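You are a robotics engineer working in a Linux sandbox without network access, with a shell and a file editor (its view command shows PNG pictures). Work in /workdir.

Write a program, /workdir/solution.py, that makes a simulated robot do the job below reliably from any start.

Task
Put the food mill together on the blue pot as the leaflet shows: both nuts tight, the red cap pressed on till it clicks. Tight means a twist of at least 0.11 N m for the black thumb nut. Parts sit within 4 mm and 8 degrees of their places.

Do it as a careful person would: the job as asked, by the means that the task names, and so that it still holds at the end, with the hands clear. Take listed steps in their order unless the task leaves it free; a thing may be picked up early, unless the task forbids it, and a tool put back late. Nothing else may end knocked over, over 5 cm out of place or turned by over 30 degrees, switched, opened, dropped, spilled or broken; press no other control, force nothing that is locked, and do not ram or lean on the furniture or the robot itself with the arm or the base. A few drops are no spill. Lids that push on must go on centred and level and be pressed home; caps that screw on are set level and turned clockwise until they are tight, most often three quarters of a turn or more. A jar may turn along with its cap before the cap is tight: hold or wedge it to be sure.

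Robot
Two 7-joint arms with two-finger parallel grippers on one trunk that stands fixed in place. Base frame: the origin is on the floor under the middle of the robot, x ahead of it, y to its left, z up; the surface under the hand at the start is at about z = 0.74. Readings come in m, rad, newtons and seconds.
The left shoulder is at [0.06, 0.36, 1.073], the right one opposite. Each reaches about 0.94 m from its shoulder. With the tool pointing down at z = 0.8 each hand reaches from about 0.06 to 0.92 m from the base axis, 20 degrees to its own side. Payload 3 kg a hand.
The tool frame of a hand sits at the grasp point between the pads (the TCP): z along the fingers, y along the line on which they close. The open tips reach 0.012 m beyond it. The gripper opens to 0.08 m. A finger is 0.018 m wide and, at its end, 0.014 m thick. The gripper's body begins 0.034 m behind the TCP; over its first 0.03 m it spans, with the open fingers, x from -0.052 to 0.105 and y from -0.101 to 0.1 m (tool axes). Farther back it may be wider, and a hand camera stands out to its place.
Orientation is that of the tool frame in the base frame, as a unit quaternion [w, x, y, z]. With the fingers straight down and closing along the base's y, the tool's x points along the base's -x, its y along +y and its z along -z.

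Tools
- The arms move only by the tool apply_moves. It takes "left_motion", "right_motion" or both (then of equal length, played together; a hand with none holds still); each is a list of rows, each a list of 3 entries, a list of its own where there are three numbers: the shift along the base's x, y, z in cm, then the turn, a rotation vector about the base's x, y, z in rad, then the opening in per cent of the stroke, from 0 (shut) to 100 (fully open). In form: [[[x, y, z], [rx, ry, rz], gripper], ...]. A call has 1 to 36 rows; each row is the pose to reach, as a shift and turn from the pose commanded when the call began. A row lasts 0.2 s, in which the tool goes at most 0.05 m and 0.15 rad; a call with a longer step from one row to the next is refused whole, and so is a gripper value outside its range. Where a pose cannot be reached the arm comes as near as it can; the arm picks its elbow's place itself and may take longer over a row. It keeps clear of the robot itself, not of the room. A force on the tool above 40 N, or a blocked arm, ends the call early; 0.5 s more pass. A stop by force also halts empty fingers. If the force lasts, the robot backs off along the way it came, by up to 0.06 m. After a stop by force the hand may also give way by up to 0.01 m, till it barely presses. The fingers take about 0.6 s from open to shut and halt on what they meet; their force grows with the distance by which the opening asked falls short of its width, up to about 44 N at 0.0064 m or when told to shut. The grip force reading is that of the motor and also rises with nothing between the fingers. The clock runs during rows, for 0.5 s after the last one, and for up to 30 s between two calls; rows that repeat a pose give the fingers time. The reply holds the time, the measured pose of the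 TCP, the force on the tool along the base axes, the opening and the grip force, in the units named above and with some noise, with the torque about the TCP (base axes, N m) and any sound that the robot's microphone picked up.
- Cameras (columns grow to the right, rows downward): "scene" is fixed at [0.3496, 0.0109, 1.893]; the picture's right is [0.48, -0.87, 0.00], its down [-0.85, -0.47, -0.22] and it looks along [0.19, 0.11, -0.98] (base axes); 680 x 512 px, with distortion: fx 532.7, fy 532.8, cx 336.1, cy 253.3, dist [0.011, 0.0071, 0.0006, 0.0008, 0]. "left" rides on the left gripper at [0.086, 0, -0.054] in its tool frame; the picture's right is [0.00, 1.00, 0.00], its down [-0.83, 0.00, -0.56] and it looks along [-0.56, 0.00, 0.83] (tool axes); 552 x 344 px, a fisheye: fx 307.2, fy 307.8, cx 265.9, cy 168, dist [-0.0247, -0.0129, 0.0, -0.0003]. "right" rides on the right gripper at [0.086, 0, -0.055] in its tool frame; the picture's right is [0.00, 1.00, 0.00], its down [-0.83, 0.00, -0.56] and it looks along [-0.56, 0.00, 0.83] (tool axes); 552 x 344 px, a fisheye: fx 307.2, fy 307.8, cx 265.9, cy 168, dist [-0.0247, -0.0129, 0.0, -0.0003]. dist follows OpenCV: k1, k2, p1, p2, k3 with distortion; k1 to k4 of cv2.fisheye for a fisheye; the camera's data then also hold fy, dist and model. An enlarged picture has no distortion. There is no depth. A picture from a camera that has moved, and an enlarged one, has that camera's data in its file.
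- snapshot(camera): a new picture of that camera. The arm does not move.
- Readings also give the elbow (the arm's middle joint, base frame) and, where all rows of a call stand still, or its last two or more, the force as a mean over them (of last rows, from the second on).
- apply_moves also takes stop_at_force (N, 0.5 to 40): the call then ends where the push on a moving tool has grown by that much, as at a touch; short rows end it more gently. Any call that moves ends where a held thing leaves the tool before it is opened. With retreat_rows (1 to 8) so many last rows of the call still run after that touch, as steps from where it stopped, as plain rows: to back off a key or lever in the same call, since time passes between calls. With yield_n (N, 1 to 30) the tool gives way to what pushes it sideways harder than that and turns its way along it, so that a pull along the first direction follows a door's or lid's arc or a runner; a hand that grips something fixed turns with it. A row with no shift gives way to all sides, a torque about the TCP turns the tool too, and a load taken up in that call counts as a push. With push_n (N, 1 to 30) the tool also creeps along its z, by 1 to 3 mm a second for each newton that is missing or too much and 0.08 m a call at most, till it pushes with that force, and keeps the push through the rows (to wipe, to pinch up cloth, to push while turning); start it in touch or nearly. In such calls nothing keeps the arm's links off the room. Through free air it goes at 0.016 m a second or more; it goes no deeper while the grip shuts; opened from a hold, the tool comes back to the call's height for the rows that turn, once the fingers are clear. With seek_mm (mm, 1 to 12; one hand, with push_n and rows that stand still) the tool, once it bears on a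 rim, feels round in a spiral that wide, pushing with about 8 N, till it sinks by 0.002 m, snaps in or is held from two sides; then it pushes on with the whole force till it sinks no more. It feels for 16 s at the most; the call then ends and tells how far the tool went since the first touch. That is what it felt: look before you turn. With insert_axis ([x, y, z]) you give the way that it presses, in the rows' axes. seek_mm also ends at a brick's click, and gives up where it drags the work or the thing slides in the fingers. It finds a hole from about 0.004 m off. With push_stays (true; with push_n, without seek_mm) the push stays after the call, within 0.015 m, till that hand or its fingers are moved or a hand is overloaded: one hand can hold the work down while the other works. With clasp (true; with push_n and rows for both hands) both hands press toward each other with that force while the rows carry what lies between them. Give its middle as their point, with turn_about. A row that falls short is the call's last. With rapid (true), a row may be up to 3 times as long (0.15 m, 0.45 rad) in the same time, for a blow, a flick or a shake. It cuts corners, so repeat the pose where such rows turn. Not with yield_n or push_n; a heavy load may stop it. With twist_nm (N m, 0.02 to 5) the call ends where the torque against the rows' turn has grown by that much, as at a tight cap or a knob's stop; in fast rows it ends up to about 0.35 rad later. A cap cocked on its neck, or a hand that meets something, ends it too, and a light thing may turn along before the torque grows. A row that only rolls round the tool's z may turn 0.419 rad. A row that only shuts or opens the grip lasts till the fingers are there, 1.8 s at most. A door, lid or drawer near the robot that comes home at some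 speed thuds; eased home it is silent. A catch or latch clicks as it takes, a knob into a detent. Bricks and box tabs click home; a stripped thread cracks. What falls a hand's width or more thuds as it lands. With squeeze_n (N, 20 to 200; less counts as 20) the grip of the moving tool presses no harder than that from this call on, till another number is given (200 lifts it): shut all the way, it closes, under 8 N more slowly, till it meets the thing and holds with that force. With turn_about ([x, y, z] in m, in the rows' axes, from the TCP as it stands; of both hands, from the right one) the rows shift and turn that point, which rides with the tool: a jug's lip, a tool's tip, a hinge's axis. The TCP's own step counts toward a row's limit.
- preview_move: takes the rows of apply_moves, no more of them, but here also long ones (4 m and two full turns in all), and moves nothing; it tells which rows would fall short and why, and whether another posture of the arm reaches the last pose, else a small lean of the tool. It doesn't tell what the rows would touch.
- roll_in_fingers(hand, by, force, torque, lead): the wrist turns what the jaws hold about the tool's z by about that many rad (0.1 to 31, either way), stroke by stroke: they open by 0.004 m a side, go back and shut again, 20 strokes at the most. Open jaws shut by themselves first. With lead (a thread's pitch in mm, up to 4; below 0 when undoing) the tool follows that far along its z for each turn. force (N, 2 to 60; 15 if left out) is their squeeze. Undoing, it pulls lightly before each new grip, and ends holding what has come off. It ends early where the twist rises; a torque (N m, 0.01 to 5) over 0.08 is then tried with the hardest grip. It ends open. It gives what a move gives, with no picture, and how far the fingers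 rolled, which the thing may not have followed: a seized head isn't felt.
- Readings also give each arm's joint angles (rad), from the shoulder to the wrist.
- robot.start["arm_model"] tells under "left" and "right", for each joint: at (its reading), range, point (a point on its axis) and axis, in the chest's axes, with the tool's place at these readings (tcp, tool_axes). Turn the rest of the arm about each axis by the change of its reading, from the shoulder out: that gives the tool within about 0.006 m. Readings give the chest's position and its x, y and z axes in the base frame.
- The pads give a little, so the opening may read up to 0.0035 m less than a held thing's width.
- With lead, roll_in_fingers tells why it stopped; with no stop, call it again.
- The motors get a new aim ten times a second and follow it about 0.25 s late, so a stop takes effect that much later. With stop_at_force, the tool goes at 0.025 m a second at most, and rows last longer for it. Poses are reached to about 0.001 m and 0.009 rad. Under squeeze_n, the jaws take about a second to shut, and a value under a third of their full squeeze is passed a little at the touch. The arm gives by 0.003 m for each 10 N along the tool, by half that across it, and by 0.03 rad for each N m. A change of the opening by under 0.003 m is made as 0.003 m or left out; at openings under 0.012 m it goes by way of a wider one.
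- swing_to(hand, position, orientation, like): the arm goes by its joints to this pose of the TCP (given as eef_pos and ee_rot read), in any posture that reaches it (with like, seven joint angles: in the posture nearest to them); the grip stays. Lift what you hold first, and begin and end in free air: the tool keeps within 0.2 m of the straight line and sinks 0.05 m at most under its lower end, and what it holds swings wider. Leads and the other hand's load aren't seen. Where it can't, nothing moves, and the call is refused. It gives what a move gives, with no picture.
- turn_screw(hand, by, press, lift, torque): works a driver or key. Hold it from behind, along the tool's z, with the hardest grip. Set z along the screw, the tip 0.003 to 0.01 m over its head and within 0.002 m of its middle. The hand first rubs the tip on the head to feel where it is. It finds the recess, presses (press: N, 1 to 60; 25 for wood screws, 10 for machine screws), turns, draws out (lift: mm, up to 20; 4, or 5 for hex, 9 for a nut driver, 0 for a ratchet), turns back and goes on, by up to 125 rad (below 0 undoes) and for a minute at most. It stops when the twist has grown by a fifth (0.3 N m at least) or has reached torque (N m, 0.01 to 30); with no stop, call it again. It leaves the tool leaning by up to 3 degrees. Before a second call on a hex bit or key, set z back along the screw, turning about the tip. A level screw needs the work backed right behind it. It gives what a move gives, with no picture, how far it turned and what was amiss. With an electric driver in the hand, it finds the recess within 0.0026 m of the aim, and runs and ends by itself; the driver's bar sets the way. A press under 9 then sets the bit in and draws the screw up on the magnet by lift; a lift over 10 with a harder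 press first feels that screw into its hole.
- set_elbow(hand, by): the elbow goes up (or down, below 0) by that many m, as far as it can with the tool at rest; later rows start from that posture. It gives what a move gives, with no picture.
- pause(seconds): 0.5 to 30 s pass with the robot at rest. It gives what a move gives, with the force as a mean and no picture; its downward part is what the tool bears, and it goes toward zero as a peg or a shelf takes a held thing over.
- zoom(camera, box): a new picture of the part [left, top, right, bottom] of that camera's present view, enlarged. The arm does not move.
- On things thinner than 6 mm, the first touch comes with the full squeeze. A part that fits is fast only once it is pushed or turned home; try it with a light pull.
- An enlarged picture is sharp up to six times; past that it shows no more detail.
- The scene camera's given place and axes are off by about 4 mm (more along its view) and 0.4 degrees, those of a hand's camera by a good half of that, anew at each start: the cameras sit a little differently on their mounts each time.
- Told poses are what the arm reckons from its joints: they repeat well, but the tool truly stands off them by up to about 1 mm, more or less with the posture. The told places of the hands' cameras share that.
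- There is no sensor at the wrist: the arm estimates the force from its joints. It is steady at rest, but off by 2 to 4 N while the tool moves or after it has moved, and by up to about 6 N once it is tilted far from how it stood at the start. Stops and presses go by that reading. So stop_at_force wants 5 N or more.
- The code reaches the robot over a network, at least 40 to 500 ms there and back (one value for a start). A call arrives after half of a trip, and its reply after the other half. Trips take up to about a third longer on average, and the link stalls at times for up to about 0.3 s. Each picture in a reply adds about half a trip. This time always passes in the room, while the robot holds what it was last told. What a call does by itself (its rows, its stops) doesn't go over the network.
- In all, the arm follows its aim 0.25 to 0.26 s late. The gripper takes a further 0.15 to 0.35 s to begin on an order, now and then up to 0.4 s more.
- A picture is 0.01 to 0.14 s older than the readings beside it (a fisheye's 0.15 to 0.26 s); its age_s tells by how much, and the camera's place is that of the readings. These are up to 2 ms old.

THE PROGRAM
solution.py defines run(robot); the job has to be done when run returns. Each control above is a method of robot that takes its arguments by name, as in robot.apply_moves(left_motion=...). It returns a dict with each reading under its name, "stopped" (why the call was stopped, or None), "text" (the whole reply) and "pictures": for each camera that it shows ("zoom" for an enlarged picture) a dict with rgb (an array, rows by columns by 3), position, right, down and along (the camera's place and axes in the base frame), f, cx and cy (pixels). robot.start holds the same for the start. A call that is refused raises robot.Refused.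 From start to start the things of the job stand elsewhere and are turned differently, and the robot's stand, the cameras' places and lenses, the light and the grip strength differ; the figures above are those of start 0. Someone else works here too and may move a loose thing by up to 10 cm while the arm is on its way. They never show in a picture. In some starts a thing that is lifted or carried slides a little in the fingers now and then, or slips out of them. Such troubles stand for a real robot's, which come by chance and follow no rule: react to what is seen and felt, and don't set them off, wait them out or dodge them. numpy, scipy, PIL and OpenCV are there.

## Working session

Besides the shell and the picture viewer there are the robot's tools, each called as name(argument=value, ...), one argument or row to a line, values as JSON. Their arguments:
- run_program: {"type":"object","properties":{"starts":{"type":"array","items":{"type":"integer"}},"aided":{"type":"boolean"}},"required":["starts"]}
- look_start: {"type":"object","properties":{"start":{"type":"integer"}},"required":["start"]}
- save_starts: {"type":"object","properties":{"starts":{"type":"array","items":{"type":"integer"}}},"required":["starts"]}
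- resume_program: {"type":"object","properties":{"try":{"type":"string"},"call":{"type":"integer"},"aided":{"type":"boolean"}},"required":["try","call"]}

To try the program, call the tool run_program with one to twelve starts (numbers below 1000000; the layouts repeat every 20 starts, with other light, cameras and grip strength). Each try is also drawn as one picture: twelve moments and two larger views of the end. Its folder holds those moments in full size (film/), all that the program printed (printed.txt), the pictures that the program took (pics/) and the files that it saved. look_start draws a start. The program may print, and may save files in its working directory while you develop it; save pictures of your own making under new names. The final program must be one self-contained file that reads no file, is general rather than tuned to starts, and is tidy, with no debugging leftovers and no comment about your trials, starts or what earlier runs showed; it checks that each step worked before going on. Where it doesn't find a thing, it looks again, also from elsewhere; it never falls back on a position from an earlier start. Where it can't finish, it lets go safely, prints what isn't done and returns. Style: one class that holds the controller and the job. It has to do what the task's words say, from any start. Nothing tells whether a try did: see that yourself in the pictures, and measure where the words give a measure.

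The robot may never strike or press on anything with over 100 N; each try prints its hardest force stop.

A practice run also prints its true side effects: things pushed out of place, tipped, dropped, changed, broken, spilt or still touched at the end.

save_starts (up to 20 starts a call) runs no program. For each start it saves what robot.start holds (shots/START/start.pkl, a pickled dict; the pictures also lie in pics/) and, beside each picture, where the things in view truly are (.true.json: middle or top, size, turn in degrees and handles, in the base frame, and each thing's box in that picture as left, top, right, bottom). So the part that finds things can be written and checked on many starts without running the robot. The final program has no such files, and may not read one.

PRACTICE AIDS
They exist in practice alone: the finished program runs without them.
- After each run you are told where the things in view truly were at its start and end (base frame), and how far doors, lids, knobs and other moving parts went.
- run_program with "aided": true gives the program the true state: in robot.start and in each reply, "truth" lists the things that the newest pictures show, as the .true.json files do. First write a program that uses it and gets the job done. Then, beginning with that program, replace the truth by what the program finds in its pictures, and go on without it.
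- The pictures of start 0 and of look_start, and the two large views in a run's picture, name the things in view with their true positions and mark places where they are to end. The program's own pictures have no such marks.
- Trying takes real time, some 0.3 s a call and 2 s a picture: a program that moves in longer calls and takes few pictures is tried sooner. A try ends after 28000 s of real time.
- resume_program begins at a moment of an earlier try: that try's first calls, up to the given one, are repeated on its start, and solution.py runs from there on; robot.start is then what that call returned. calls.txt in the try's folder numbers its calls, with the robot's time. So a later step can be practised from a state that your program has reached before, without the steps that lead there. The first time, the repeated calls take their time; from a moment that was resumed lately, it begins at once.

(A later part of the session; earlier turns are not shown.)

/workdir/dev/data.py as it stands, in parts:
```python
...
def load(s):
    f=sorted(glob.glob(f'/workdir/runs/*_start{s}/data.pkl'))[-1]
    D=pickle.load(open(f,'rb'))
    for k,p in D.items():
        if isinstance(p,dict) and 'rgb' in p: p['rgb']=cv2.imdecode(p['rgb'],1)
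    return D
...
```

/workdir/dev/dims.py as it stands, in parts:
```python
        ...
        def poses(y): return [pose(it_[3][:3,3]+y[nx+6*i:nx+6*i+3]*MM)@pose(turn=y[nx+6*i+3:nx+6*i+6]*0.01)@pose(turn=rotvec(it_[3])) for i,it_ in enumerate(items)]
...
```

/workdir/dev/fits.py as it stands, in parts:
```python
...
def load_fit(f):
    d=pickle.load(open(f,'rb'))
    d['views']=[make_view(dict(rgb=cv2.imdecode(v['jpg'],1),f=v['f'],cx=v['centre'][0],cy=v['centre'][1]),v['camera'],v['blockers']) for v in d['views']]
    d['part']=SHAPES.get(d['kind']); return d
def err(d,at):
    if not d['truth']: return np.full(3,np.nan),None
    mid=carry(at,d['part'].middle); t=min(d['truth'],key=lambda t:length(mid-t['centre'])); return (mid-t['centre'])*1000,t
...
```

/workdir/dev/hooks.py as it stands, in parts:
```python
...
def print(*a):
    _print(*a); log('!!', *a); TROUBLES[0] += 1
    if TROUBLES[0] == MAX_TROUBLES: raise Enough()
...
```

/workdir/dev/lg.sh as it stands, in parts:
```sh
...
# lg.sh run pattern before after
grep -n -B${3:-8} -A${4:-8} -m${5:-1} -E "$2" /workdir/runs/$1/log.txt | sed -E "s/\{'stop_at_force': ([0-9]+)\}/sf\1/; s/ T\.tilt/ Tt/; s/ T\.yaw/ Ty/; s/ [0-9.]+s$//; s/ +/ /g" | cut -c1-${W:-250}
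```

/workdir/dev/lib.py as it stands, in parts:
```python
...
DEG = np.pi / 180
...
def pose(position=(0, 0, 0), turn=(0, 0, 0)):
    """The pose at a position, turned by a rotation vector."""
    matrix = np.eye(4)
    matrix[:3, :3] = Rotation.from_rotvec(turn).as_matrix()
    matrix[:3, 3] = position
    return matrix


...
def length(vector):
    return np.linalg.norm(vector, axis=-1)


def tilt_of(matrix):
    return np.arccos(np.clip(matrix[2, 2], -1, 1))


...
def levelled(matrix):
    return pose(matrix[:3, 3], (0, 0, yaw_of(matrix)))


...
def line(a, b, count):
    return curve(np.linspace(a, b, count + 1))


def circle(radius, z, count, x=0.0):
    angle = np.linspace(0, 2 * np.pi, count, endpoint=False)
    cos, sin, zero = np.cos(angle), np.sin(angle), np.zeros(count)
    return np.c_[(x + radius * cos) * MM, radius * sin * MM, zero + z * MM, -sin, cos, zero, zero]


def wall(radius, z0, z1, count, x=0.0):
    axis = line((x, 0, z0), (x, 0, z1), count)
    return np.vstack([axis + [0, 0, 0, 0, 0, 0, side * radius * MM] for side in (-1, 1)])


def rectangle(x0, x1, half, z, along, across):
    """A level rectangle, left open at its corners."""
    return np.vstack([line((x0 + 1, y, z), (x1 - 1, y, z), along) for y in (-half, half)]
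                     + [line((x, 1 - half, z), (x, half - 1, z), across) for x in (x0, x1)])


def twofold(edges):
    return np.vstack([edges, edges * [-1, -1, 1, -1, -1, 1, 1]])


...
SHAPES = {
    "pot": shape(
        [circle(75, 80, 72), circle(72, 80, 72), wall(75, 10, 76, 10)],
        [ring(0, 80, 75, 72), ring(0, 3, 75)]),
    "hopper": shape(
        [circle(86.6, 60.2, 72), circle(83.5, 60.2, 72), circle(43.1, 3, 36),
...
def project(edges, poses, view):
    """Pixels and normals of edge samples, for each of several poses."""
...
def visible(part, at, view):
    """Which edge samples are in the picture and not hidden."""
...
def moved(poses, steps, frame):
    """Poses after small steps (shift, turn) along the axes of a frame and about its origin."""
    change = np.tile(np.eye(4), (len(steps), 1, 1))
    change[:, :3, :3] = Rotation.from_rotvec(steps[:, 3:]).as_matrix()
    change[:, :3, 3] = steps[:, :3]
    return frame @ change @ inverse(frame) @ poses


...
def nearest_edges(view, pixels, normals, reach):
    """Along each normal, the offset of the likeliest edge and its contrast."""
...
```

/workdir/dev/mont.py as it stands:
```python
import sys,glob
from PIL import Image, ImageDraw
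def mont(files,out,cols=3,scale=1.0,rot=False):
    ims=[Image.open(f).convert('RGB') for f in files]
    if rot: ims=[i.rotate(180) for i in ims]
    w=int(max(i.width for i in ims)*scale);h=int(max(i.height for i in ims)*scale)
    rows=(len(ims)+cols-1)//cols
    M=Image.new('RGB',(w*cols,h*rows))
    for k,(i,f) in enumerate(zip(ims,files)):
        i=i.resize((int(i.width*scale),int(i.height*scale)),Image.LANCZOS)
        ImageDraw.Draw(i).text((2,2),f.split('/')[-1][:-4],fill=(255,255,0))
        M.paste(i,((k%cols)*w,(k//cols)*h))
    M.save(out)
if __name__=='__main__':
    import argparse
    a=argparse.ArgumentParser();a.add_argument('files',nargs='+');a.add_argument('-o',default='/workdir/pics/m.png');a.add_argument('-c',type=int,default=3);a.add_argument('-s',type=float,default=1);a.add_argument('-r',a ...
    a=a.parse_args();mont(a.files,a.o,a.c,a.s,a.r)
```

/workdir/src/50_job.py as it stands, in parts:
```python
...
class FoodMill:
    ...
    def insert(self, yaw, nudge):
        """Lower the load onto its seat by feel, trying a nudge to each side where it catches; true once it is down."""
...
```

```bash
cd /workdir && for s in 18 4 12; do echo == $s; awk '/^pick.*crank/{p=1} /^install.*cap/{p=0} p' runs/024_start$s/log.txt | grep -v " paddle q" | sed -E "s/\{'stop_at_force': ([0-9]+)\}/sf\1/; s/ T\.tilt/ Tt/; s/ T\.yaw/ Ty/; s/ [0-9.]+s$//; s/ +/ /g" | cut -c1-160 | head -24; done
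```

```text
== 18
pick #372 t=954.1 cpu=77 crank right
 fit182 #374 crank q=0.94 at [ 578. -309.7 748.9] moved [ 0.3 -0.3 0.2] tilt 0.3 yaw 88.7 err [-0.4 -0.9 0.8] Tt 0 Ty 89.0
 #376 t=963.2 r [ 578.3 -309.9 764. ] w 0.0347 F [-0.8, -0.3, 2.2] M [0.2, -0.06, 0.0] sf8 
line_up #378 t=966.1 cpu=77 2.299 J [[-0.489, -0.438, -0.229], [0.145, 0.438, -0.044]]
 fit183 #380 crank q=0.81 at [665. 57.3 921.8] moved [-0.1 0.3 -0.5] tilt 0.3 yaw 131.7 err [ 0.8 -1.2 0.7] Tt 0 Ty 132.0
 fit184 #380 crank q=0.81 at [664.8 57.6 921.6] moved [-0.3 0.6 -0.7] tilt 0.2 yaw 131.7 err [ 0.6 -0.9 0.5] Tt 0 Ty 132.0
 fit185 #380 crank q=0.76 at [663.3 59.9 919.5] moved [-1.8 2.8 -2.8] tilt 1.5 yaw 131.7 err [-1.3 1.6 -2.2] Tt 0 Ty 132.0
 fit188 #387 crank q=0.87 at [691.8 80.5 908.4] moved [ 0.4 0.5 -0. ] tilt 0.1 yaw 136.4 err [ 1. -0.7 0.4] Tt 0 Ty 136.0
 fit189 #387 crank q=0.73 at [691.1 80.5 908.1] moved [-0.3 0.5 -0.3] tilt 0.1 yaw 135.7 err [ 0.5 -0.5 0.1] Tt 0 Ty 136.0
 fit190 #387 crank q=0.87 at [691.9 80.6 907.9] moved [ 0.5 0.6 -0.5] tilt 2.5 yaw 136.0 err [ 0.4 0.1 -1.3] Tt 0 Ty 136.0
insert #389 t=975.9 cpu=80 2.299 0.0007
 #394 t=990.9 r [691.7 79.7 885.6] w 0.0194 F [-1.9, 0.4, 4.1] M [0.02, -0.27, -0.09] sf6 
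release #394 t=990.9 cpu=80
 fit192 #398 crank q=0.87 at [690.3 80.8 872.2] moved [-1.3 0.4 2.3] tilt 4.0 yaw 136.2 err [ 0.3 -1.4 3.1] Tt 6 Ty 135.0
plan_fitting #398 t=998.1 cpu=81 crank
 -> right pitch/yaw at pick [-2.4 -3.2 0. ] 136 goal 136
pick #398 t=998.1 cpu=81 crank right
 fit193 #400 crank q=0.79 at [690.7 81.6 869.9] moved [ 0.4 0.8 -2.3] tilt 4.7 yaw 135.7 err [0.9 0. 0.4] Tt 6 Ty 135.0
 #402 t=1007.9 r [690.1 82.8 884.6] w 0.035 F [-2.3, 0.7, 0.2] M [0.04, -0.21, -0.02] sf8 
line_up #404 t=1010.9 cpu=81 2.365 J [[-0.489, -0.438, -0.23], [0.546, 0.901, 0.14]]
 #405 t=1012.2 r [666.7 54.8 938.2] w 0.0 F [-1.4, -0.1, 0.2] M [0.12, -0.18, 0.0] STOP stopped in row 4 (right hand): the held thing left the tool; the command
!! crank: the crank slipped out of the fingers
recover #405 t=1012.2 cpu=81
find_mill #406 t=1013.6 cpu=81
== 4
pick #404 t=938.4 cpu=62 crank left
 fit151 #407 crank q=0.82 at [ 505.2 -134.1 747.9] moved [1.5 0.8 0.3] tilt 0.3 yaw -90.0 err [ 0.3 1.1 -0.2] Tt 0 Ty -90.0
 #409 t=951.4 l [ 505.6 -134.3 763.8] w 0.0348 F [0.9, 0.5, 1.2] M [-0.09, 0.18, 0.15] sf8 
line_up #411 t=953.9 cpu=62 -0.749 J [[0.436, 0.81, 0.443], [-0.328, -0.454, -0.38]]
 fit152 #413 crank q=0.90 at [638. 210.3 923.6] moved [ 0.3 -0.2 0. ] tilt 0.2 yaw -43.0 err [-0.1 0.7 -0.3] Tt 0 Ty -43.0
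 fit153 #413 crank q=0.82 at [640.4 208.2 921.7] moved [ 2.7 -2.3 -1.9] tilt 0.1 yaw -43.6 err [ 2.1 -1.6 -2.3] Tt 0 Ty -43.0
 fit154 #413 crank q=0.78 at [639.7 208.7 922.1] moved [ 2.1 -1.7 -1.5] tilt 0.7 yaw -43.6 err [ 1.8 -1.3 -2.2] Tt 0 Ty -43.0
 fit157 #420 crank q=0.86 at [613.5 183.9 907.8] moved [ 0.2 -0.2 -0.2] tilt 0.4 yaw -42.5 err [-0.3 0.4 -0.4] Tt 1 Ty -43.0
 fit158 #420 crank q=0.69 at [615. 182.6 906.6] moved [ 1.8 -1.5 -1.4] tilt 0.5 yaw -43.0 err [ 1.2 -1.1 -1.7] Tt 1 Ty -43.0
 fit159 #420 crank q=0.84 at [613.1 184.5 908.2] moved [-0.2 0.4 0.1] tilt 2.5 yaw -43.1 err [-0.1 0.4 -1. ] Tt 1 Ty -43.0
insert #422 t=962.1 cpu=65 -0.749 0.0007
 #427 t=975.2 l [612.4 183.2 884.1] w 0.0195 F [-1.7, 0.4, 5.8] M [-0.18, -0.05, 0.15] sf6 
release #427 t=975.2 cpu=65
 fit161 #431 crank q=0.73 at [614.5 182. 867.1] moved [ 1.9 -0.7 -2. ] tilt 1.3 yaw -43.4 err [-0.3 -0.1 -0.5] Tt 6 Ty -43.0
 fit162 #431 crank q=0.82 at [611.5 183.5 873.6] moved [-1.1 0.8 4.5] tilt 8.7 yaw -42.4 err [-0.8 0.1 2. ] Tt 6 Ty -43.0
plan_fitting #431 t=980.0 cpu=66 crank
 -> left pitch/yaw at pick [ 5.6 6.6 -0. ] -42 goal -43
pick #431 t=980.0 cpu=66 crank left
 fit163 #433 crank q=0.79 at [612. 183.8 871.7] moved [ 0.4 0.3 -1.9] tilt 7.7 yaw -42.7 err [-0.9 0.4 0.7] Tt 6 Ty -43.0
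 #435 t=987.1 l [613.7 182.5 886.2] w 0.035 F [-1.2, -1.3, 1.5] M [0.01, -0.15, 0.16] sf8 
line_up #437 t=989.7 cpu=66 -0.745 J [[0.003, 0.37, 0.339], [-0.328, -0.454, -0.38]]
 fit164 #439 crank q=0.81 at [637.3 209.7 922. ] moved [-0.3 0.3 -0.7] tilt 0.8 yaw -42.7 err [-0.8 0.9 -0.1] Tt 2 Ty -43.0
 fit165 #439 crank q=0.56 at [640.1 207.2 919.2] moved [ 2.5 -2.2 -3.5] tilt 0.6 yaw -43.4 err [ 1.9 -1.8 -3. ] Tt 2 Ty -43.0
 fit166 #439 crank q=0.61 at [640.6 206.8 919.1] moved [ 3. -2.6 -3.6] tilt 1.2 yaw -43.3 err [ 2. -1.9 -2.4] Tt 2 Ty -43.0
== 12
pick #326 t=885.7 cpu=56 crank left
 fit123 #328 crank q=0.83 at [577.7 -1.8 747.6] moved [ 0.1 -0.2 -0.7] tilt 0.1 yaw -115.0 err [ 0.6 0.2 -0.3] Tt 0 Ty -115.0
 #330 t=894.8 l [578. -1.1 762.9] w 0.035 F [-0.5, 0.0, 2.5] M [-0.1, 0.07, -0.01] sf8 
line_up #332 t=898.0 cpu=56 0.021 J [[-0.002, 0.812, 0.646], [-0.557, -0.428, -0.166]]
 fit124 #334 crank q=0.87 at [575.5 285.8 924.6] moved [-0.3 0.1 0.5] tilt 0.1 yaw 1.4 err [-0.8 0.5 0.6] Tt 0 Ty 1.0
 fit125 #334 crank q=0.86 at [577.9 285.7 922.8] moved [ 2.2 -0. -1.3] tilt 0.3 yaw 1.8 err [ 1.7 0.5 -1.3] Tt 0 Ty 1.0
 fit126 #334 crank q=0.86 at [574.9 285.8 924.6] moved [-0.9 0. 0.5] tilt 2.2 yaw 0.9 err [-0.5 0.3 -0.5] Tt 0 Ty 1.0
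 fit129 #341 crank q=0.83 at [575.6 251.8 908.8] moved [0.2 0.3 0.1] tilt 0.4 yaw 2.0 err [-0.5 0.9 0.6] Tt 0 Ty 2.0
 fit130 #341 crank q=0.93 at [575.7 251.6 908.3] moved [ 0.3 -0. -0.4] tilt 0.4 yaw 2.3 err [-0.5 0.8 0.2] Tt 0 Ty 2.0
 fit131 #341 crank q=0.83 at [575.6 251.6 907.9] moved [ 0.3 0. -0.8] tilt 3.2 yaw 2.2 err [ 0.6 0.9 -1.8] Tt 0 Ty 2.0
insert #343 t=909.6 cpu=60 0.021 0.0007
 #345 t=920.2 l [575. 251.1 884.7] w 0.0192 F [-0.8, 0.2, 5.6] M [-0.15, 0.2, -0.02] sf6 
release #345 t=920.2 cpu=60
 fit133 #349 crank q=0.86 at [577.8 251.1 866.9] moved [ 2. -0.2 -2.6] tilt 0.6 yaw 2.7 err [-0.3 0.4 -0.4] Tt 6 Ty 2.0
```

```bash
cd /workdir && python3 dev/mont.py runs/024_start4/fit151_crank.jpg runs/024_start4/fit157_crank.jpg runs/024_start4/fit161_crank.jpg runs/024_start18/fit192_crank.jpg runs/024_start12/fit130_crank.jpg runs/024_start12/fit133_crank.jpg -c 3 -s 1
```

```text
(no output)
```

View /workdir/pics/m.png

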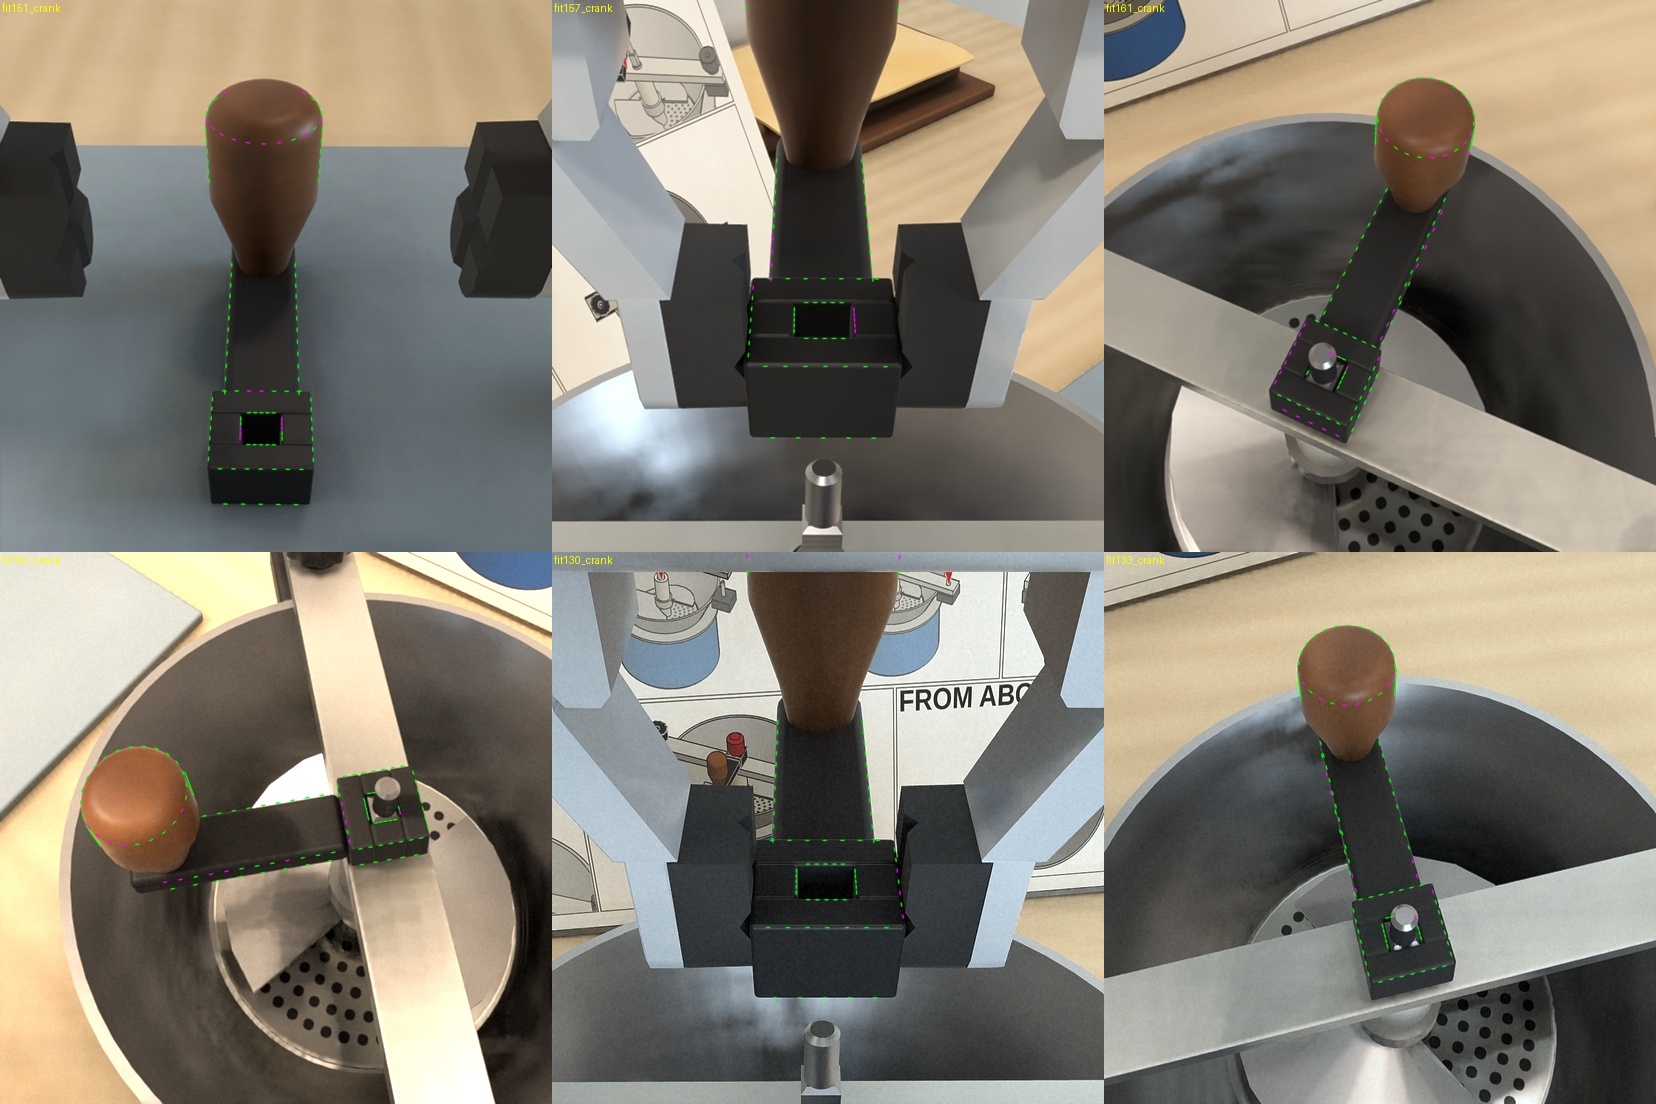

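```bash
cd /workdir && cat > dev/calib.py <<'E'
import sys; sys.path.insert(0,'/workdir/dev')
from fits import *
def calibrate(make, p0, solids, data, iters=5, reach=3):
    """data: list of [views, pose, sigma6 (base axes at part origin)]"""
    names=list(p0); p=np.array([p0[k] for k in names],float); n=len(p)
    def E(p): return np.vstack(make(SimpleNamespace(**dict(zip(names,p)))))
    steps=[np.zeros(6) for _ in data]
    for it in range(iters):
        e0=E(p); es=[E(p+0.01*np.eye(n)[i]) for i in range(n)]
        S=np.eye(n)/1.5**2; T=-(p-np.array(list(p0.values())))/1.5**2; keep=[]; found=np.zeros(len(e0)); seen=np.zeros(len(e0))
        for (views,start,sig),st in zip(data,steps):
            fr=pose(start[:3,3]); poses=moved(start,st+np.vstack([np.zeros(6),np.eye(6)*1e-5]),fr)
            N=np.zeros((6+n,6+n)); t=np.zeros(6+n); N[:6,:6]=np.diag(np.array(sig)**-2.); t[:6]=-st/np.array(sig)**2
            for v in views:
                vis=visible(SimpleNamespace(edges=e0,solids=solids),poses[0],v)
                if vis.sum()<8: continue
                px,nr=project(e0[vis],poses,v); off,c=nearest_edges(v,px[0],nr[0],reach if it<2 else 2.5)
                J=np.c_[((px[1:]-px[0])*nr[0]).sum(-1).T/1e-5, np.array([((project(e[vis],poses[:1],v)[0][0]-px[0])*nr[0]).sum(-1)/0.01 for e in es]).T]
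                w=c**2/(c**2+.05**2)/(1+(off/(1.5 if it<2 else .75))**2)**2/4
                N+=J.T@(J*w[:,None]); t+=J.T@(w*off); seen[vis]+=1; found[vis]+=(abs(off)<1.3)&(c>.03)
            Ai=np.linalg.inv(N[:6,:6]); S=S+N[6:,6:]-N[6:,:6]@Ai@N[:6,6:]; T=T+t[6:]-N[6:,:6]@Ai@t[:6]; keep.append((Ai,N[:6,6:],t[:6]))
        dp=np.linalg.solve(S,T); p+=dp
        for st,(Ai,B,t) in zip(steps,keep): st+=Ai@(t-B@dp)
    sd=np.sqrt(np.diag(np.linalg.inv(S)))
    print({k:(round(a,2),round(s,2)) for k,a,s in zip(names,p.tolist(),sd.tolist())})
    i=0; out=[]
    for g in make(SimpleNamespace(**dict(zip(names,p)))): out.append(f'{found[i:i+len(g)].sum()/max(seen[i:i+len(g)].sum(),1):.2f}'); i+=len(g)
    print('found per group',*out,'all',round(found.sum()/seen.sum(),2))
    return dict(zip(names,p)),[moved(d[1],s[None],pose(d[1][:3,3]))[0] for d,s in zip(data,steps)]
def gather(kind,pattern='02[34]',qmin=.7):
    """table views pinned to their support's height, and first (narrow) fits of held ones"""
    table,held,multi=[],[],[]
    for f in sorted(glob.glob(f'/workdir/runs/{pattern}_start*/fit*_{kind}.pkl')):
        d=pickle.load(open(f,'rb'))
        if d['q']<qmin or not d['truth']: continue
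        d['part']=SHAPES[kind]; e,t=err(d,d['at'])
        if length(e)>2.5 or t['tilt']>1: continue
        z=d['at'][2,3]
        if z<.752 and tilt_of(d['at'])<3*DEG:
            at=levelled(d['at']); at[2,3]=.74 if z<.744 else .748
            table.append([load_fit(f)['views'],at,[.002,.002,.0005,.004,.004,.05]])
        elif d['tries']==500: held.append([load_fit(f)['views'],d['at'],[.001,.001,.0007,.008,.008,.05]])
        elif len(d['views'])>=3: multi.append([load_fit(f)['views'],d['at'],[.002,.002,.002,.01,.01,.05]])
    return table,held,multi
E
cat > /tmp/a.py <<'E'
import sys; sys.path.insert(0,'/workdir/dev')
from calib import *
def make(p):
    return [rectangle(-p.hx,p.hx,p.hy,p.h,7,7), rectangle(-p.hole,p.hole,p.hole,p.h,5,5), rectangle(-p.hx,p.hx,p.hy,p.z0,7,7),
      twofold(np.vstack([line((p.vx,y,1),(p.vx,y,11),5) for y in (-p.vy,p.vy)])),
      np.vstack([line((12,y,p.at),(60,y,p.at),12) for y in (-p.aw,p.aw)]), np.vstack([line((12,y,p.ab),(60,y,p.ab),8) for y in (-p.aw,p.aw)]),
      wall(p.kr,29,40,6,x=p.kx), circle(p.tr,p.tz,24,x=p.kx), circle(p.br,p.bz,16,x=p.kx), wall(p.c1,12,13,1,x=p.kx), wall(p.c2,20,21,1,x=p.kx)]
t,h,m=gather('crank'); print(len(t),len(h),len(m))
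p0=dict(hx=9.75,hy=9.75,h=12,hole=4,z0=.4,vx=9.7,vy=9.7,at=7.2,aw=7.75,ab=1.6,kr=11.85,kx=55.7,tr=11.5,tz=43.3,br=6,bz=7.2,c1=7.5,c2=10)
p,_=calibrate(make,p0,SHAPES['crank'].solids,t+h,7,5)
p,_=calibrate(make,p,SHAPES['crank'].solids,t+h,5,4)
E
python3 /tmp/a.py
```

```text
49 22 0
{'hx': (9.71, 0.03), 'hy': (9.78, 0.02), 'h': (12.07, 0.16), 'hole': (4.0, 0.02), 'z0': (0.43, 0.18), 'vx': (9.65, 0.05), 'vy': (9.77, 0.03), 'at': (7.38, 0.2), 'aw': (7.75, 0.02), 'ab': (1.7, 0.23), 'kr': (11.85, 0.02), 'kx': (55.92, 0.07), 'tr': (11.64, 0.03), 'tz': (42.99, 0.14), 'br': (5.95, 0.06), 'bz': (7.41, 0.18), 'c1': (7.42, 0.08), 'c2': (10.11, 0.07)}
found per group 0.88 0.84 0.92 0.84 0.94 0.87 0.93 0.61 0.67 0.63 0.83 all 0.84
{'hx': (9.7, 0.03), 'hy': (9.78, 0.02), 'h': (12.08, 0.16), 'hole': (4.01, 0.02), 'z0': (0.41, 0.18), 'vx': (9.65, 0.05), 'vy': (9.77, 0.03), 'at': (7.32, 0.2), 'aw': (7.76, 0.02), 'ab': (1.63, 0.23), 'kr': (11.85, 0.02), 'kx': (55.95, 0.07), 'tr': (11.71, 0.03), 'tz': (42.78, 0.15), 'br': (5.88, 0.06), 'bz': (7.73, 0.19), 'c1': (7.41, 0.08), 'c2': (10.12, 0.07)}
found per group 0.89 0.85 0.95 0.85 0.95 0.86 0.94 0.63 0.76 0.73 0.81 all 0.85
```

```bash
cd /workdir && ls && wc -l src/*.py dev/hooks.py && cat build.sh && cat src/10_geometry.py src/20_models.py
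```

```text
__pycache__
build.sh
dev
log.txt
old
pics
runs
shots
solution.py
src
start0
summ.py
   84 src/10_geometry.py
  199 src/20_models.py
  182 src/30_vision.py
  115 src/35_survey.py
   76 src/40_arms.py
   95 src/45_steps.py
  677 src/50_job.py
   79 dev/hooks.py
 1507 total
#!/bin/bash
# ./build.sh -> final; ./build.sh dev [extra.py] -> with logging hooks; ./build.sh lib -> only dev/lib.py
cd /workdir
cat src/*.py > dev/lib.py
if [ "$1" = lib ]; then python3 -m py_compile dev/lib.py; exit; fi
if [ "$1" = dev ]; then cat src/*.py dev/hooks.py $2 > solution.py; else cat src/*.py > solution.py; fi
python3 -m py_compile solution.py && wc -l solution.py
"""Put the food mill together on the blue pot, in the order of the leaflet.

Every part is found by fitting a wire model of it to the edges in the hand
cameras' pictures: on the table, again in the fingers, and once more in its
place. Poses are 4 x 4 matrices in the base frame; lengths are in metres.
"""
from types import SimpleNamespace

import cv2
import numpy as np
from scipy.spatial.transform import Rotation

MM = 0.001
DEG = np.pi / 180
UP = np.array([0.0, 0.0, 1.0])
TOOL_DOWN = np.diag([-1.0, 1.0, -1.0, 1.0])


# ---------------------------------------------------------------- geometry

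def pose(position=(0, 0, 0), turn=(0, 0, 0)):
    """The pose at a position, turned by a rotation vector."""
    matrix = np.eye(4)
    matrix[:3, :3] = Rotation.from_rotvec(turn).as_matrix()
    matrix[:3, 3] = position
    return matrix


def shift(x=0.0, y=0.0, z=0.0):
    return pose((x, y, z))


def spin(angle):
    return pose(turn=(0, 0, angle))


def pitch(angle):
    return pose(turn=(0, angle, 0))


def inverse(matrix):
    return np.linalg.inv(matrix)


def carry(matrix, points):
    return np.asarray(points) @ matrix[:3, :3].T + matrix[:3, 3]


def rotvec(matrix):
    return Rotation.from_matrix(matrix[:3, :3]).as_rotvec()


def wrap(angle, period=2 * np.pi):
    return (angle + period / 2) % period - period / 2


def length(vector):
    return np.linalg.norm(vector, axis=-1)


def tilt_of(matrix):
    return np.arccos(np.clip(matrix[2, 2], -1, 1))


def swing_and_yaw(matrix):
    """Split an orientation into a turn about the vertical and the lean that follows it."""
    axis = np.cross(UP, matrix[:3, 2])
    lean = axis / max(length(axis), 1e-9) * tilt_of(matrix)
    level = pose(turn=-lean) @ matrix
    return lean, np.arctan2(level[1, 0], level[0, 0])


def yaw_of(matrix):
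    return swing_and_yaw(matrix)[1]


def levelled(matrix):
    return pose(matrix[:3, 3], (0, 0, yaw_of(matrix)))


def apart(a, b):
    """Horizontal distance between two poses."""
    return length(a[:2, 3] - b[:2, 3])


# ------------------------------------------------------------------ shapes
# Shapes are written in millimetres, with z up from the part's foot. An edge
# sample holds a point, the edge's direction and, for the outline of a round
# wall, its signed radius (the point then lies on the axis).

def curve(points):
    points = np.asarray(points, float)
    along = np.diff(points, axis=0)
    middle = (points[1:] + points[:-1]) / 2
    return np.c_[middle * MM, along / length(along)[:, None], np.zeros(len(along))]


def line(a, b, count):
    return curve(np.linspace(a, b, count + 1))


def circle(radius, z, count, x=0.0):
    angle = np.linspace(0, 2 * np.pi, count, endpoint=False)
    cos, sin, zero = np.cos(angle), np.sin(angle), np.zeros(count)
    return np.c_[(x + radius * cos) * MM, radius * sin * MM, zero + z * MM, -sin, cos, zero, zero]


def wall(radius, z0, z1, count, x=0.0):
    axis = line((x, 0, z0), (x, 0, z1), count)
    return np.vstack([axis + [0, 0, 0, 0, 0, 0, side * radius * MM] for side in (-1, 1)])


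def rectangle(x0, x1, half, z, along, across):
    """A level rectangle, left open at its corners."""
    return np.vstack([line((x0 + 1, y, z), (x1 - 1, y, z), along) for y in (-half, half)]
                     + [line((x, 1 - half, z), (x, half - 1, z), across) for x in (x0, x1)])


def twofold(edges):
    return np.vstack([edges, edges * [-1, -1, 1, -1, -1, 1, 1]])


def ring(z0, z1, outer, inner=-99.0, x=0.0):
    """A round solid; a radius may be a pair, for its lower and its upper end."""
    return "ring", np.r_[z0, z1, np.broadcast_to(outer, 2), np.broadcast_to(inner, 2), x] * MM


def box(x0, x1, y0, y1, z0, z1):
    return "box", np.array([[x0, y0, z0], [x1, y1, z1]]) * MM


def blades(radius, high, low):
    """Two blades, each winding down from one height to the other over a third of a turn."""
    return "blades", np.array([radius, high, low]) * MM


def gap(solids, points):
    """How far points lie outside a set of solids (below zero inside)."""
    nearest = np.full(points.shape[:-1], np.inf)
    for form, size in solids:
        if form == "box":
            outside = np.maximum(size[0] - points, points - size[1]).max(-1)
        elif form == "blades":
            radius = np.hypot(points[..., 0], points[..., 1])
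            turn = wrap(np.arctan2(points[..., 1], points[..., 0]) - 60 * DEG, np.pi) / (60 * DEG)
            above = points[..., 2] - np.interp(turn, (-1, 1), size[1:])
            outside = np.maximum.reduce([radius - size[0], (np.abs(turn) - 1) * radius, np.abs(above + MM) - MM])
        else:
            z0, z1, outer0, outer1, inner0, inner1, x = size
            z = points[..., 2]
            part = np.clip((z - z0) / (z1 - z0), 0, 1)
            radius = np.hypot(points[..., 0] - x, points[..., 1])
            outside = np.maximum.reduce([z0 - z, z - z1, radius - outer0 - part * (outer1 - outer0),
                                         inner0 + part * (inner1 - inner0) - radius])
        nearest = np.minimum(nearest, outside)
    return nearest


def skin(solids, step):
    """Points spread over the surfaces of solids."""
    def steps(low, high):
        return np.linspace(low, high, int(np.ceil((high - low) / step)) + 1)

    clouds = []
    for form, size in solids:
        if form == "box":
            grid = np.stack(np.meshgrid(*map(steps, size[0], size[1])), -1).reshape(-1, 3)
            clouds.append(grid[gap([(form, size)], grid) > -1e-6])
            continue
        if form == "blades":
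            radius, turn = (grid.ravel() for grid in np.meshgrid(steps(0, size[0]), np.linspace(0, 120 * DEG, 25)))
            blade = np.c_[radius * np.cos(turn), radius * np.sin(turn), np.interp(turn, (0, 120 * DEG), size[1:])]
            clouds += [blade, blade * [-1, -1, 1]]
            continue
        z0, z1, outer0, outer1, inner0, inner1, x = size
        for z in steps(z0, z1):
            outer, inner = (np.interp(z, (z0, z1), ends) for ends in ((outer0, outer1), (inner0, inner1)))
            for radius in steps(max(inner, 0), outer) if z == z1 else [outer]:
                angle = steps(0, 2 * np.pi * radius) / max(radius, 1e-9)
                clouds.append(np.c_[x + radius * np.cos(angle), radius * np.sin(angle), np.full(len(angle), z)])
    return np.vstack(clouds)


def shape(edges, solids, period=0.0, step=4 * MM):
    """Edges to fit, and solids that hide them and take up room.

    The shape looks the same after a turn by period about z (0: after any turn).
    """
    cloud = skin(solids, step)
    low, high = cloud.min(0), cloud.max(0)
    middle = (low + high) / 2
    return SimpleNamespace(edges=np.vstack(edges), groups=edges, solids=solids, cloud=cloud, period=period,
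                           middle=middle, height=high[2], radius=length(cloud - middle).max())


def blade_edges():
    turn = np.linspace(0, 120 * DEG, 25)
    rim = np.c_[45.2 * np.cos(turn), 45.2 * np.sin(turn), np.linspace(22.0, 2.2, 25)]
    spokes = [line(end * [0.3, 0.3, 1], end, 10) for end in (rim[0], rim[-1])]
    return [twofold(edge) for edge in [curve(rim)] + spokes]


def knurl(z):
    turn = np.linspace(0, 2 * np.pi, 73)
    radius = 11.35 + 0.43 * np.cos(12 * turn)
    return curve(np.c_[radius * np.cos(turn), radius * np.sin(turn), np.full(73, z)])


SHAPES = {
    "pot": shape(
        [circle(75, 80, 72), circle(72, 80, 72), wall(75, 10, 76, 10)],
        [ring(0, 80, 75, 72), ring(0, 3, 75)]),
    "hopper": shape(
        [circle(86.6, 60.2, 72), circle(83.5, 60.2, 72), circle(43.1, 3, 36),
         twofold(line((112, -12, 59.6), (112, 12, 59.6), 6)),
         twofold(np.vstack([line((90, y, 59.6), (110, y, 59.6), 5) for y in (-13.8, 13.8)])),
         twofold(wall(3, 62, 79, 6, x=98.1))],
        [ring(3, 60, (53, 86.6), (50, 83.5)), ring(0, 3, 53, 43.1), ring(20, 23, 80, 62),
         box(86, 111.8, -13.6, 13.6, 50, 59.6), box(-111.8, -86, -13.6, 13.6, 50, 59.6),
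         ring(60, 81, 3, x=98.1), ring(60, 81, 3, x=-98.1)], np.pi),
    "disc": shape(
        [circle(48.5, 3, 72), circle(9, 18, 28), circle(3.45, 18, 20), wall(9, 6, 17, 4)],
        [ring(0, 3, 48.5), ring(3, 18, 9, 3.45)]),
    "paddle": shape(
        blade_edges() + [circle(12.5, 24, 24), wall(12.5, 14, 23, 3), wall(5, 26, 61, 14), wall(3, 75, 84, 6),
                         circle(2, 86.2, 10),
                         twofold(np.vstack([line((3.55, y, 63), (3.55, y, 72), 4) for y in (-3.55, 3.55)]))],
        [ring(0, 13, 3), ring(13, 24, 12.5), ring(24, 62, 5), box(-3.55, 3.55, -3.55, 3.55, 62, 74),
         ring(74, 86, 3), blades(45, 21.8, 2)], np.pi),
    "sleeve": shape(
        [circle(10, 28, 36), circle(5.5, 28, 24), wall(10, 2, 26, 10), circle(10, 0, 24), circle(5.5, 0, 16)],
        [ring(0, 28, 10, 5.5)]),
    "bar": shape(
        [rectangle(-112, 112, 11, 8, 44, 6), circle(5.55, 8, 20), twofold(circle(3.5, 8, 14, x=98.1))],
        [box(-112, 112, -11, 11, 0, 8)], np.pi),
    "stud": shape(
        [wall(3, 1, 10.5, 10), circle(2.1, 13, 16), circle(3, 0.1, 16)],
        [ring(0, 11, 3), ring(11, 13, (3, 2.1))]),
    "nut": shape(
        [knurl(16), circle(3.3, 16, 20), wall(11.9, 5, 15, 8), knurl(4.5)[::2],
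         circle(8, 0, 28), wall(8, 0.5, 4, 2), circle(3.3, 0, 20)],
        [ring(4.5, 16, 11.2, 3.3), ring(0, 4.5, 8, 3.3)], 30 * DEG),
    "crank": shape(
        [rectangle(-9.75, 9.75, 9.75, 12, 7, 7), rectangle(-4, 4, 4, 12, 5, 5),
         rectangle(-9.75, 9.75, 9.75, 0.4, 5, 5),
         np.vstack([line((12, y, 7.2), (58, y, 7.2), 12) for y in (-7.75, 7.75)]),
         np.vstack([line((12, y, 1.6), (58, y, 1.6), 8) for y in (-7.75, 7.75)]),
         wall(11.85, 28, 41, 6, x=55.7), circle(11.5, 43.3, 24, x=55.7)],
        [box(-9.75, 9.75, -9.75, 9.75, 0, 12), box(9.75, 64, -7.7, 7.7, 1.6, 7.2),
         ring(7, 26, (5, 11.5), x=55.7), ring(26, 43.3, 11.4, x=55.7), ring(43.3, 46, (11, 7), x=55.7)], 2 * np.pi),
    "cap": shape(
        [circle(10, 14.8, 36), wall(10, 1, 14, 8), circle(10, 0, 28)],
        [ring(0, 14.8, 10), ring(14.8, 18, (10, 2))]),
    "bush": shape(
        [circle(9, 16, 28), circle(3.5, 16, 20)],
        [ring(0, 16, 9, 3.5)]),
    "leaflet": shape(
        [line((1, -205, 2), (1, 205, 2), 30)] + [line((6, y, 6), (62, y, 86), 20) for y in (-210, 210)],
        [box(0.7 * z, 0.7 * z + 12, -210, 210, z, z + 12) for z in range(0, 265, 12)], 2 * np.pi, 12 * MM),
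}


def finger_shape(opening):
    """The edges of both finger tips in the tool frame, to find the camera's mount by."""
    ends = [((8.0, 1.5, 10.4), (8.05, 8.7, 10.5)), ((8.3, 9.9, 10.3), (8.3, 13.6, 10.3)),
            ((8.9, 9.45, 9.6), (9.1, 9.35, -5.0)), ((8.95, 1.7, -5.4), (9.05, 8.6, -5.5)),
            ((-8.15, 0.7, -5.6), (-8.0, 7.2, -5.85)), ((8.0, 8.0, -5.9), (-7.4, 8.0, -5.9)),
            ((8.85, 14.3, 9.2), (8.9, 14.4, -5.0))]
    edges = np.vstack([line(a, b, int(length(np.subtract(a, b)))) for a, b in ends]) + [0, opening / 2, 0, 0, 0, 0, 0]
    edges = np.vstack([edges, edges * [1, -1, 1, 1, -1, 1, 1]])
    return SimpleNamespace(edges=edges, solids=[], cloud=edges[:, :3], middle=np.zeros(3), radius=0.01)


def finger_solids(opening):
    inner, solids = opening / MM / 2, []
    for y0, y1, z0, z1 in ((0, 15, -6.5, 12), (8, 21, -15, -6.5), (12, 27, -26, -15), (10, 27, -34, -26)):
        solids += [box(-9.5, 9.5, inner + y0, inner + y1, z0, z1), box(-9.5, 9.5, -inner - y1, -inner - y0, z0, z1)]
    return solids


HAND_BODY = [box(-40, 40, -108, 108, -125, -34), box(-58, 111, -34, 34, -125, -34), ring(-260, -100, 60)]
HAND_CORNERS = np.array([(x, side * y, -34) for x, y in ((-52, 28), (105, 28), (-34, 102), (34, 102))
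                         for side in (-1, 1)]) * MM
```

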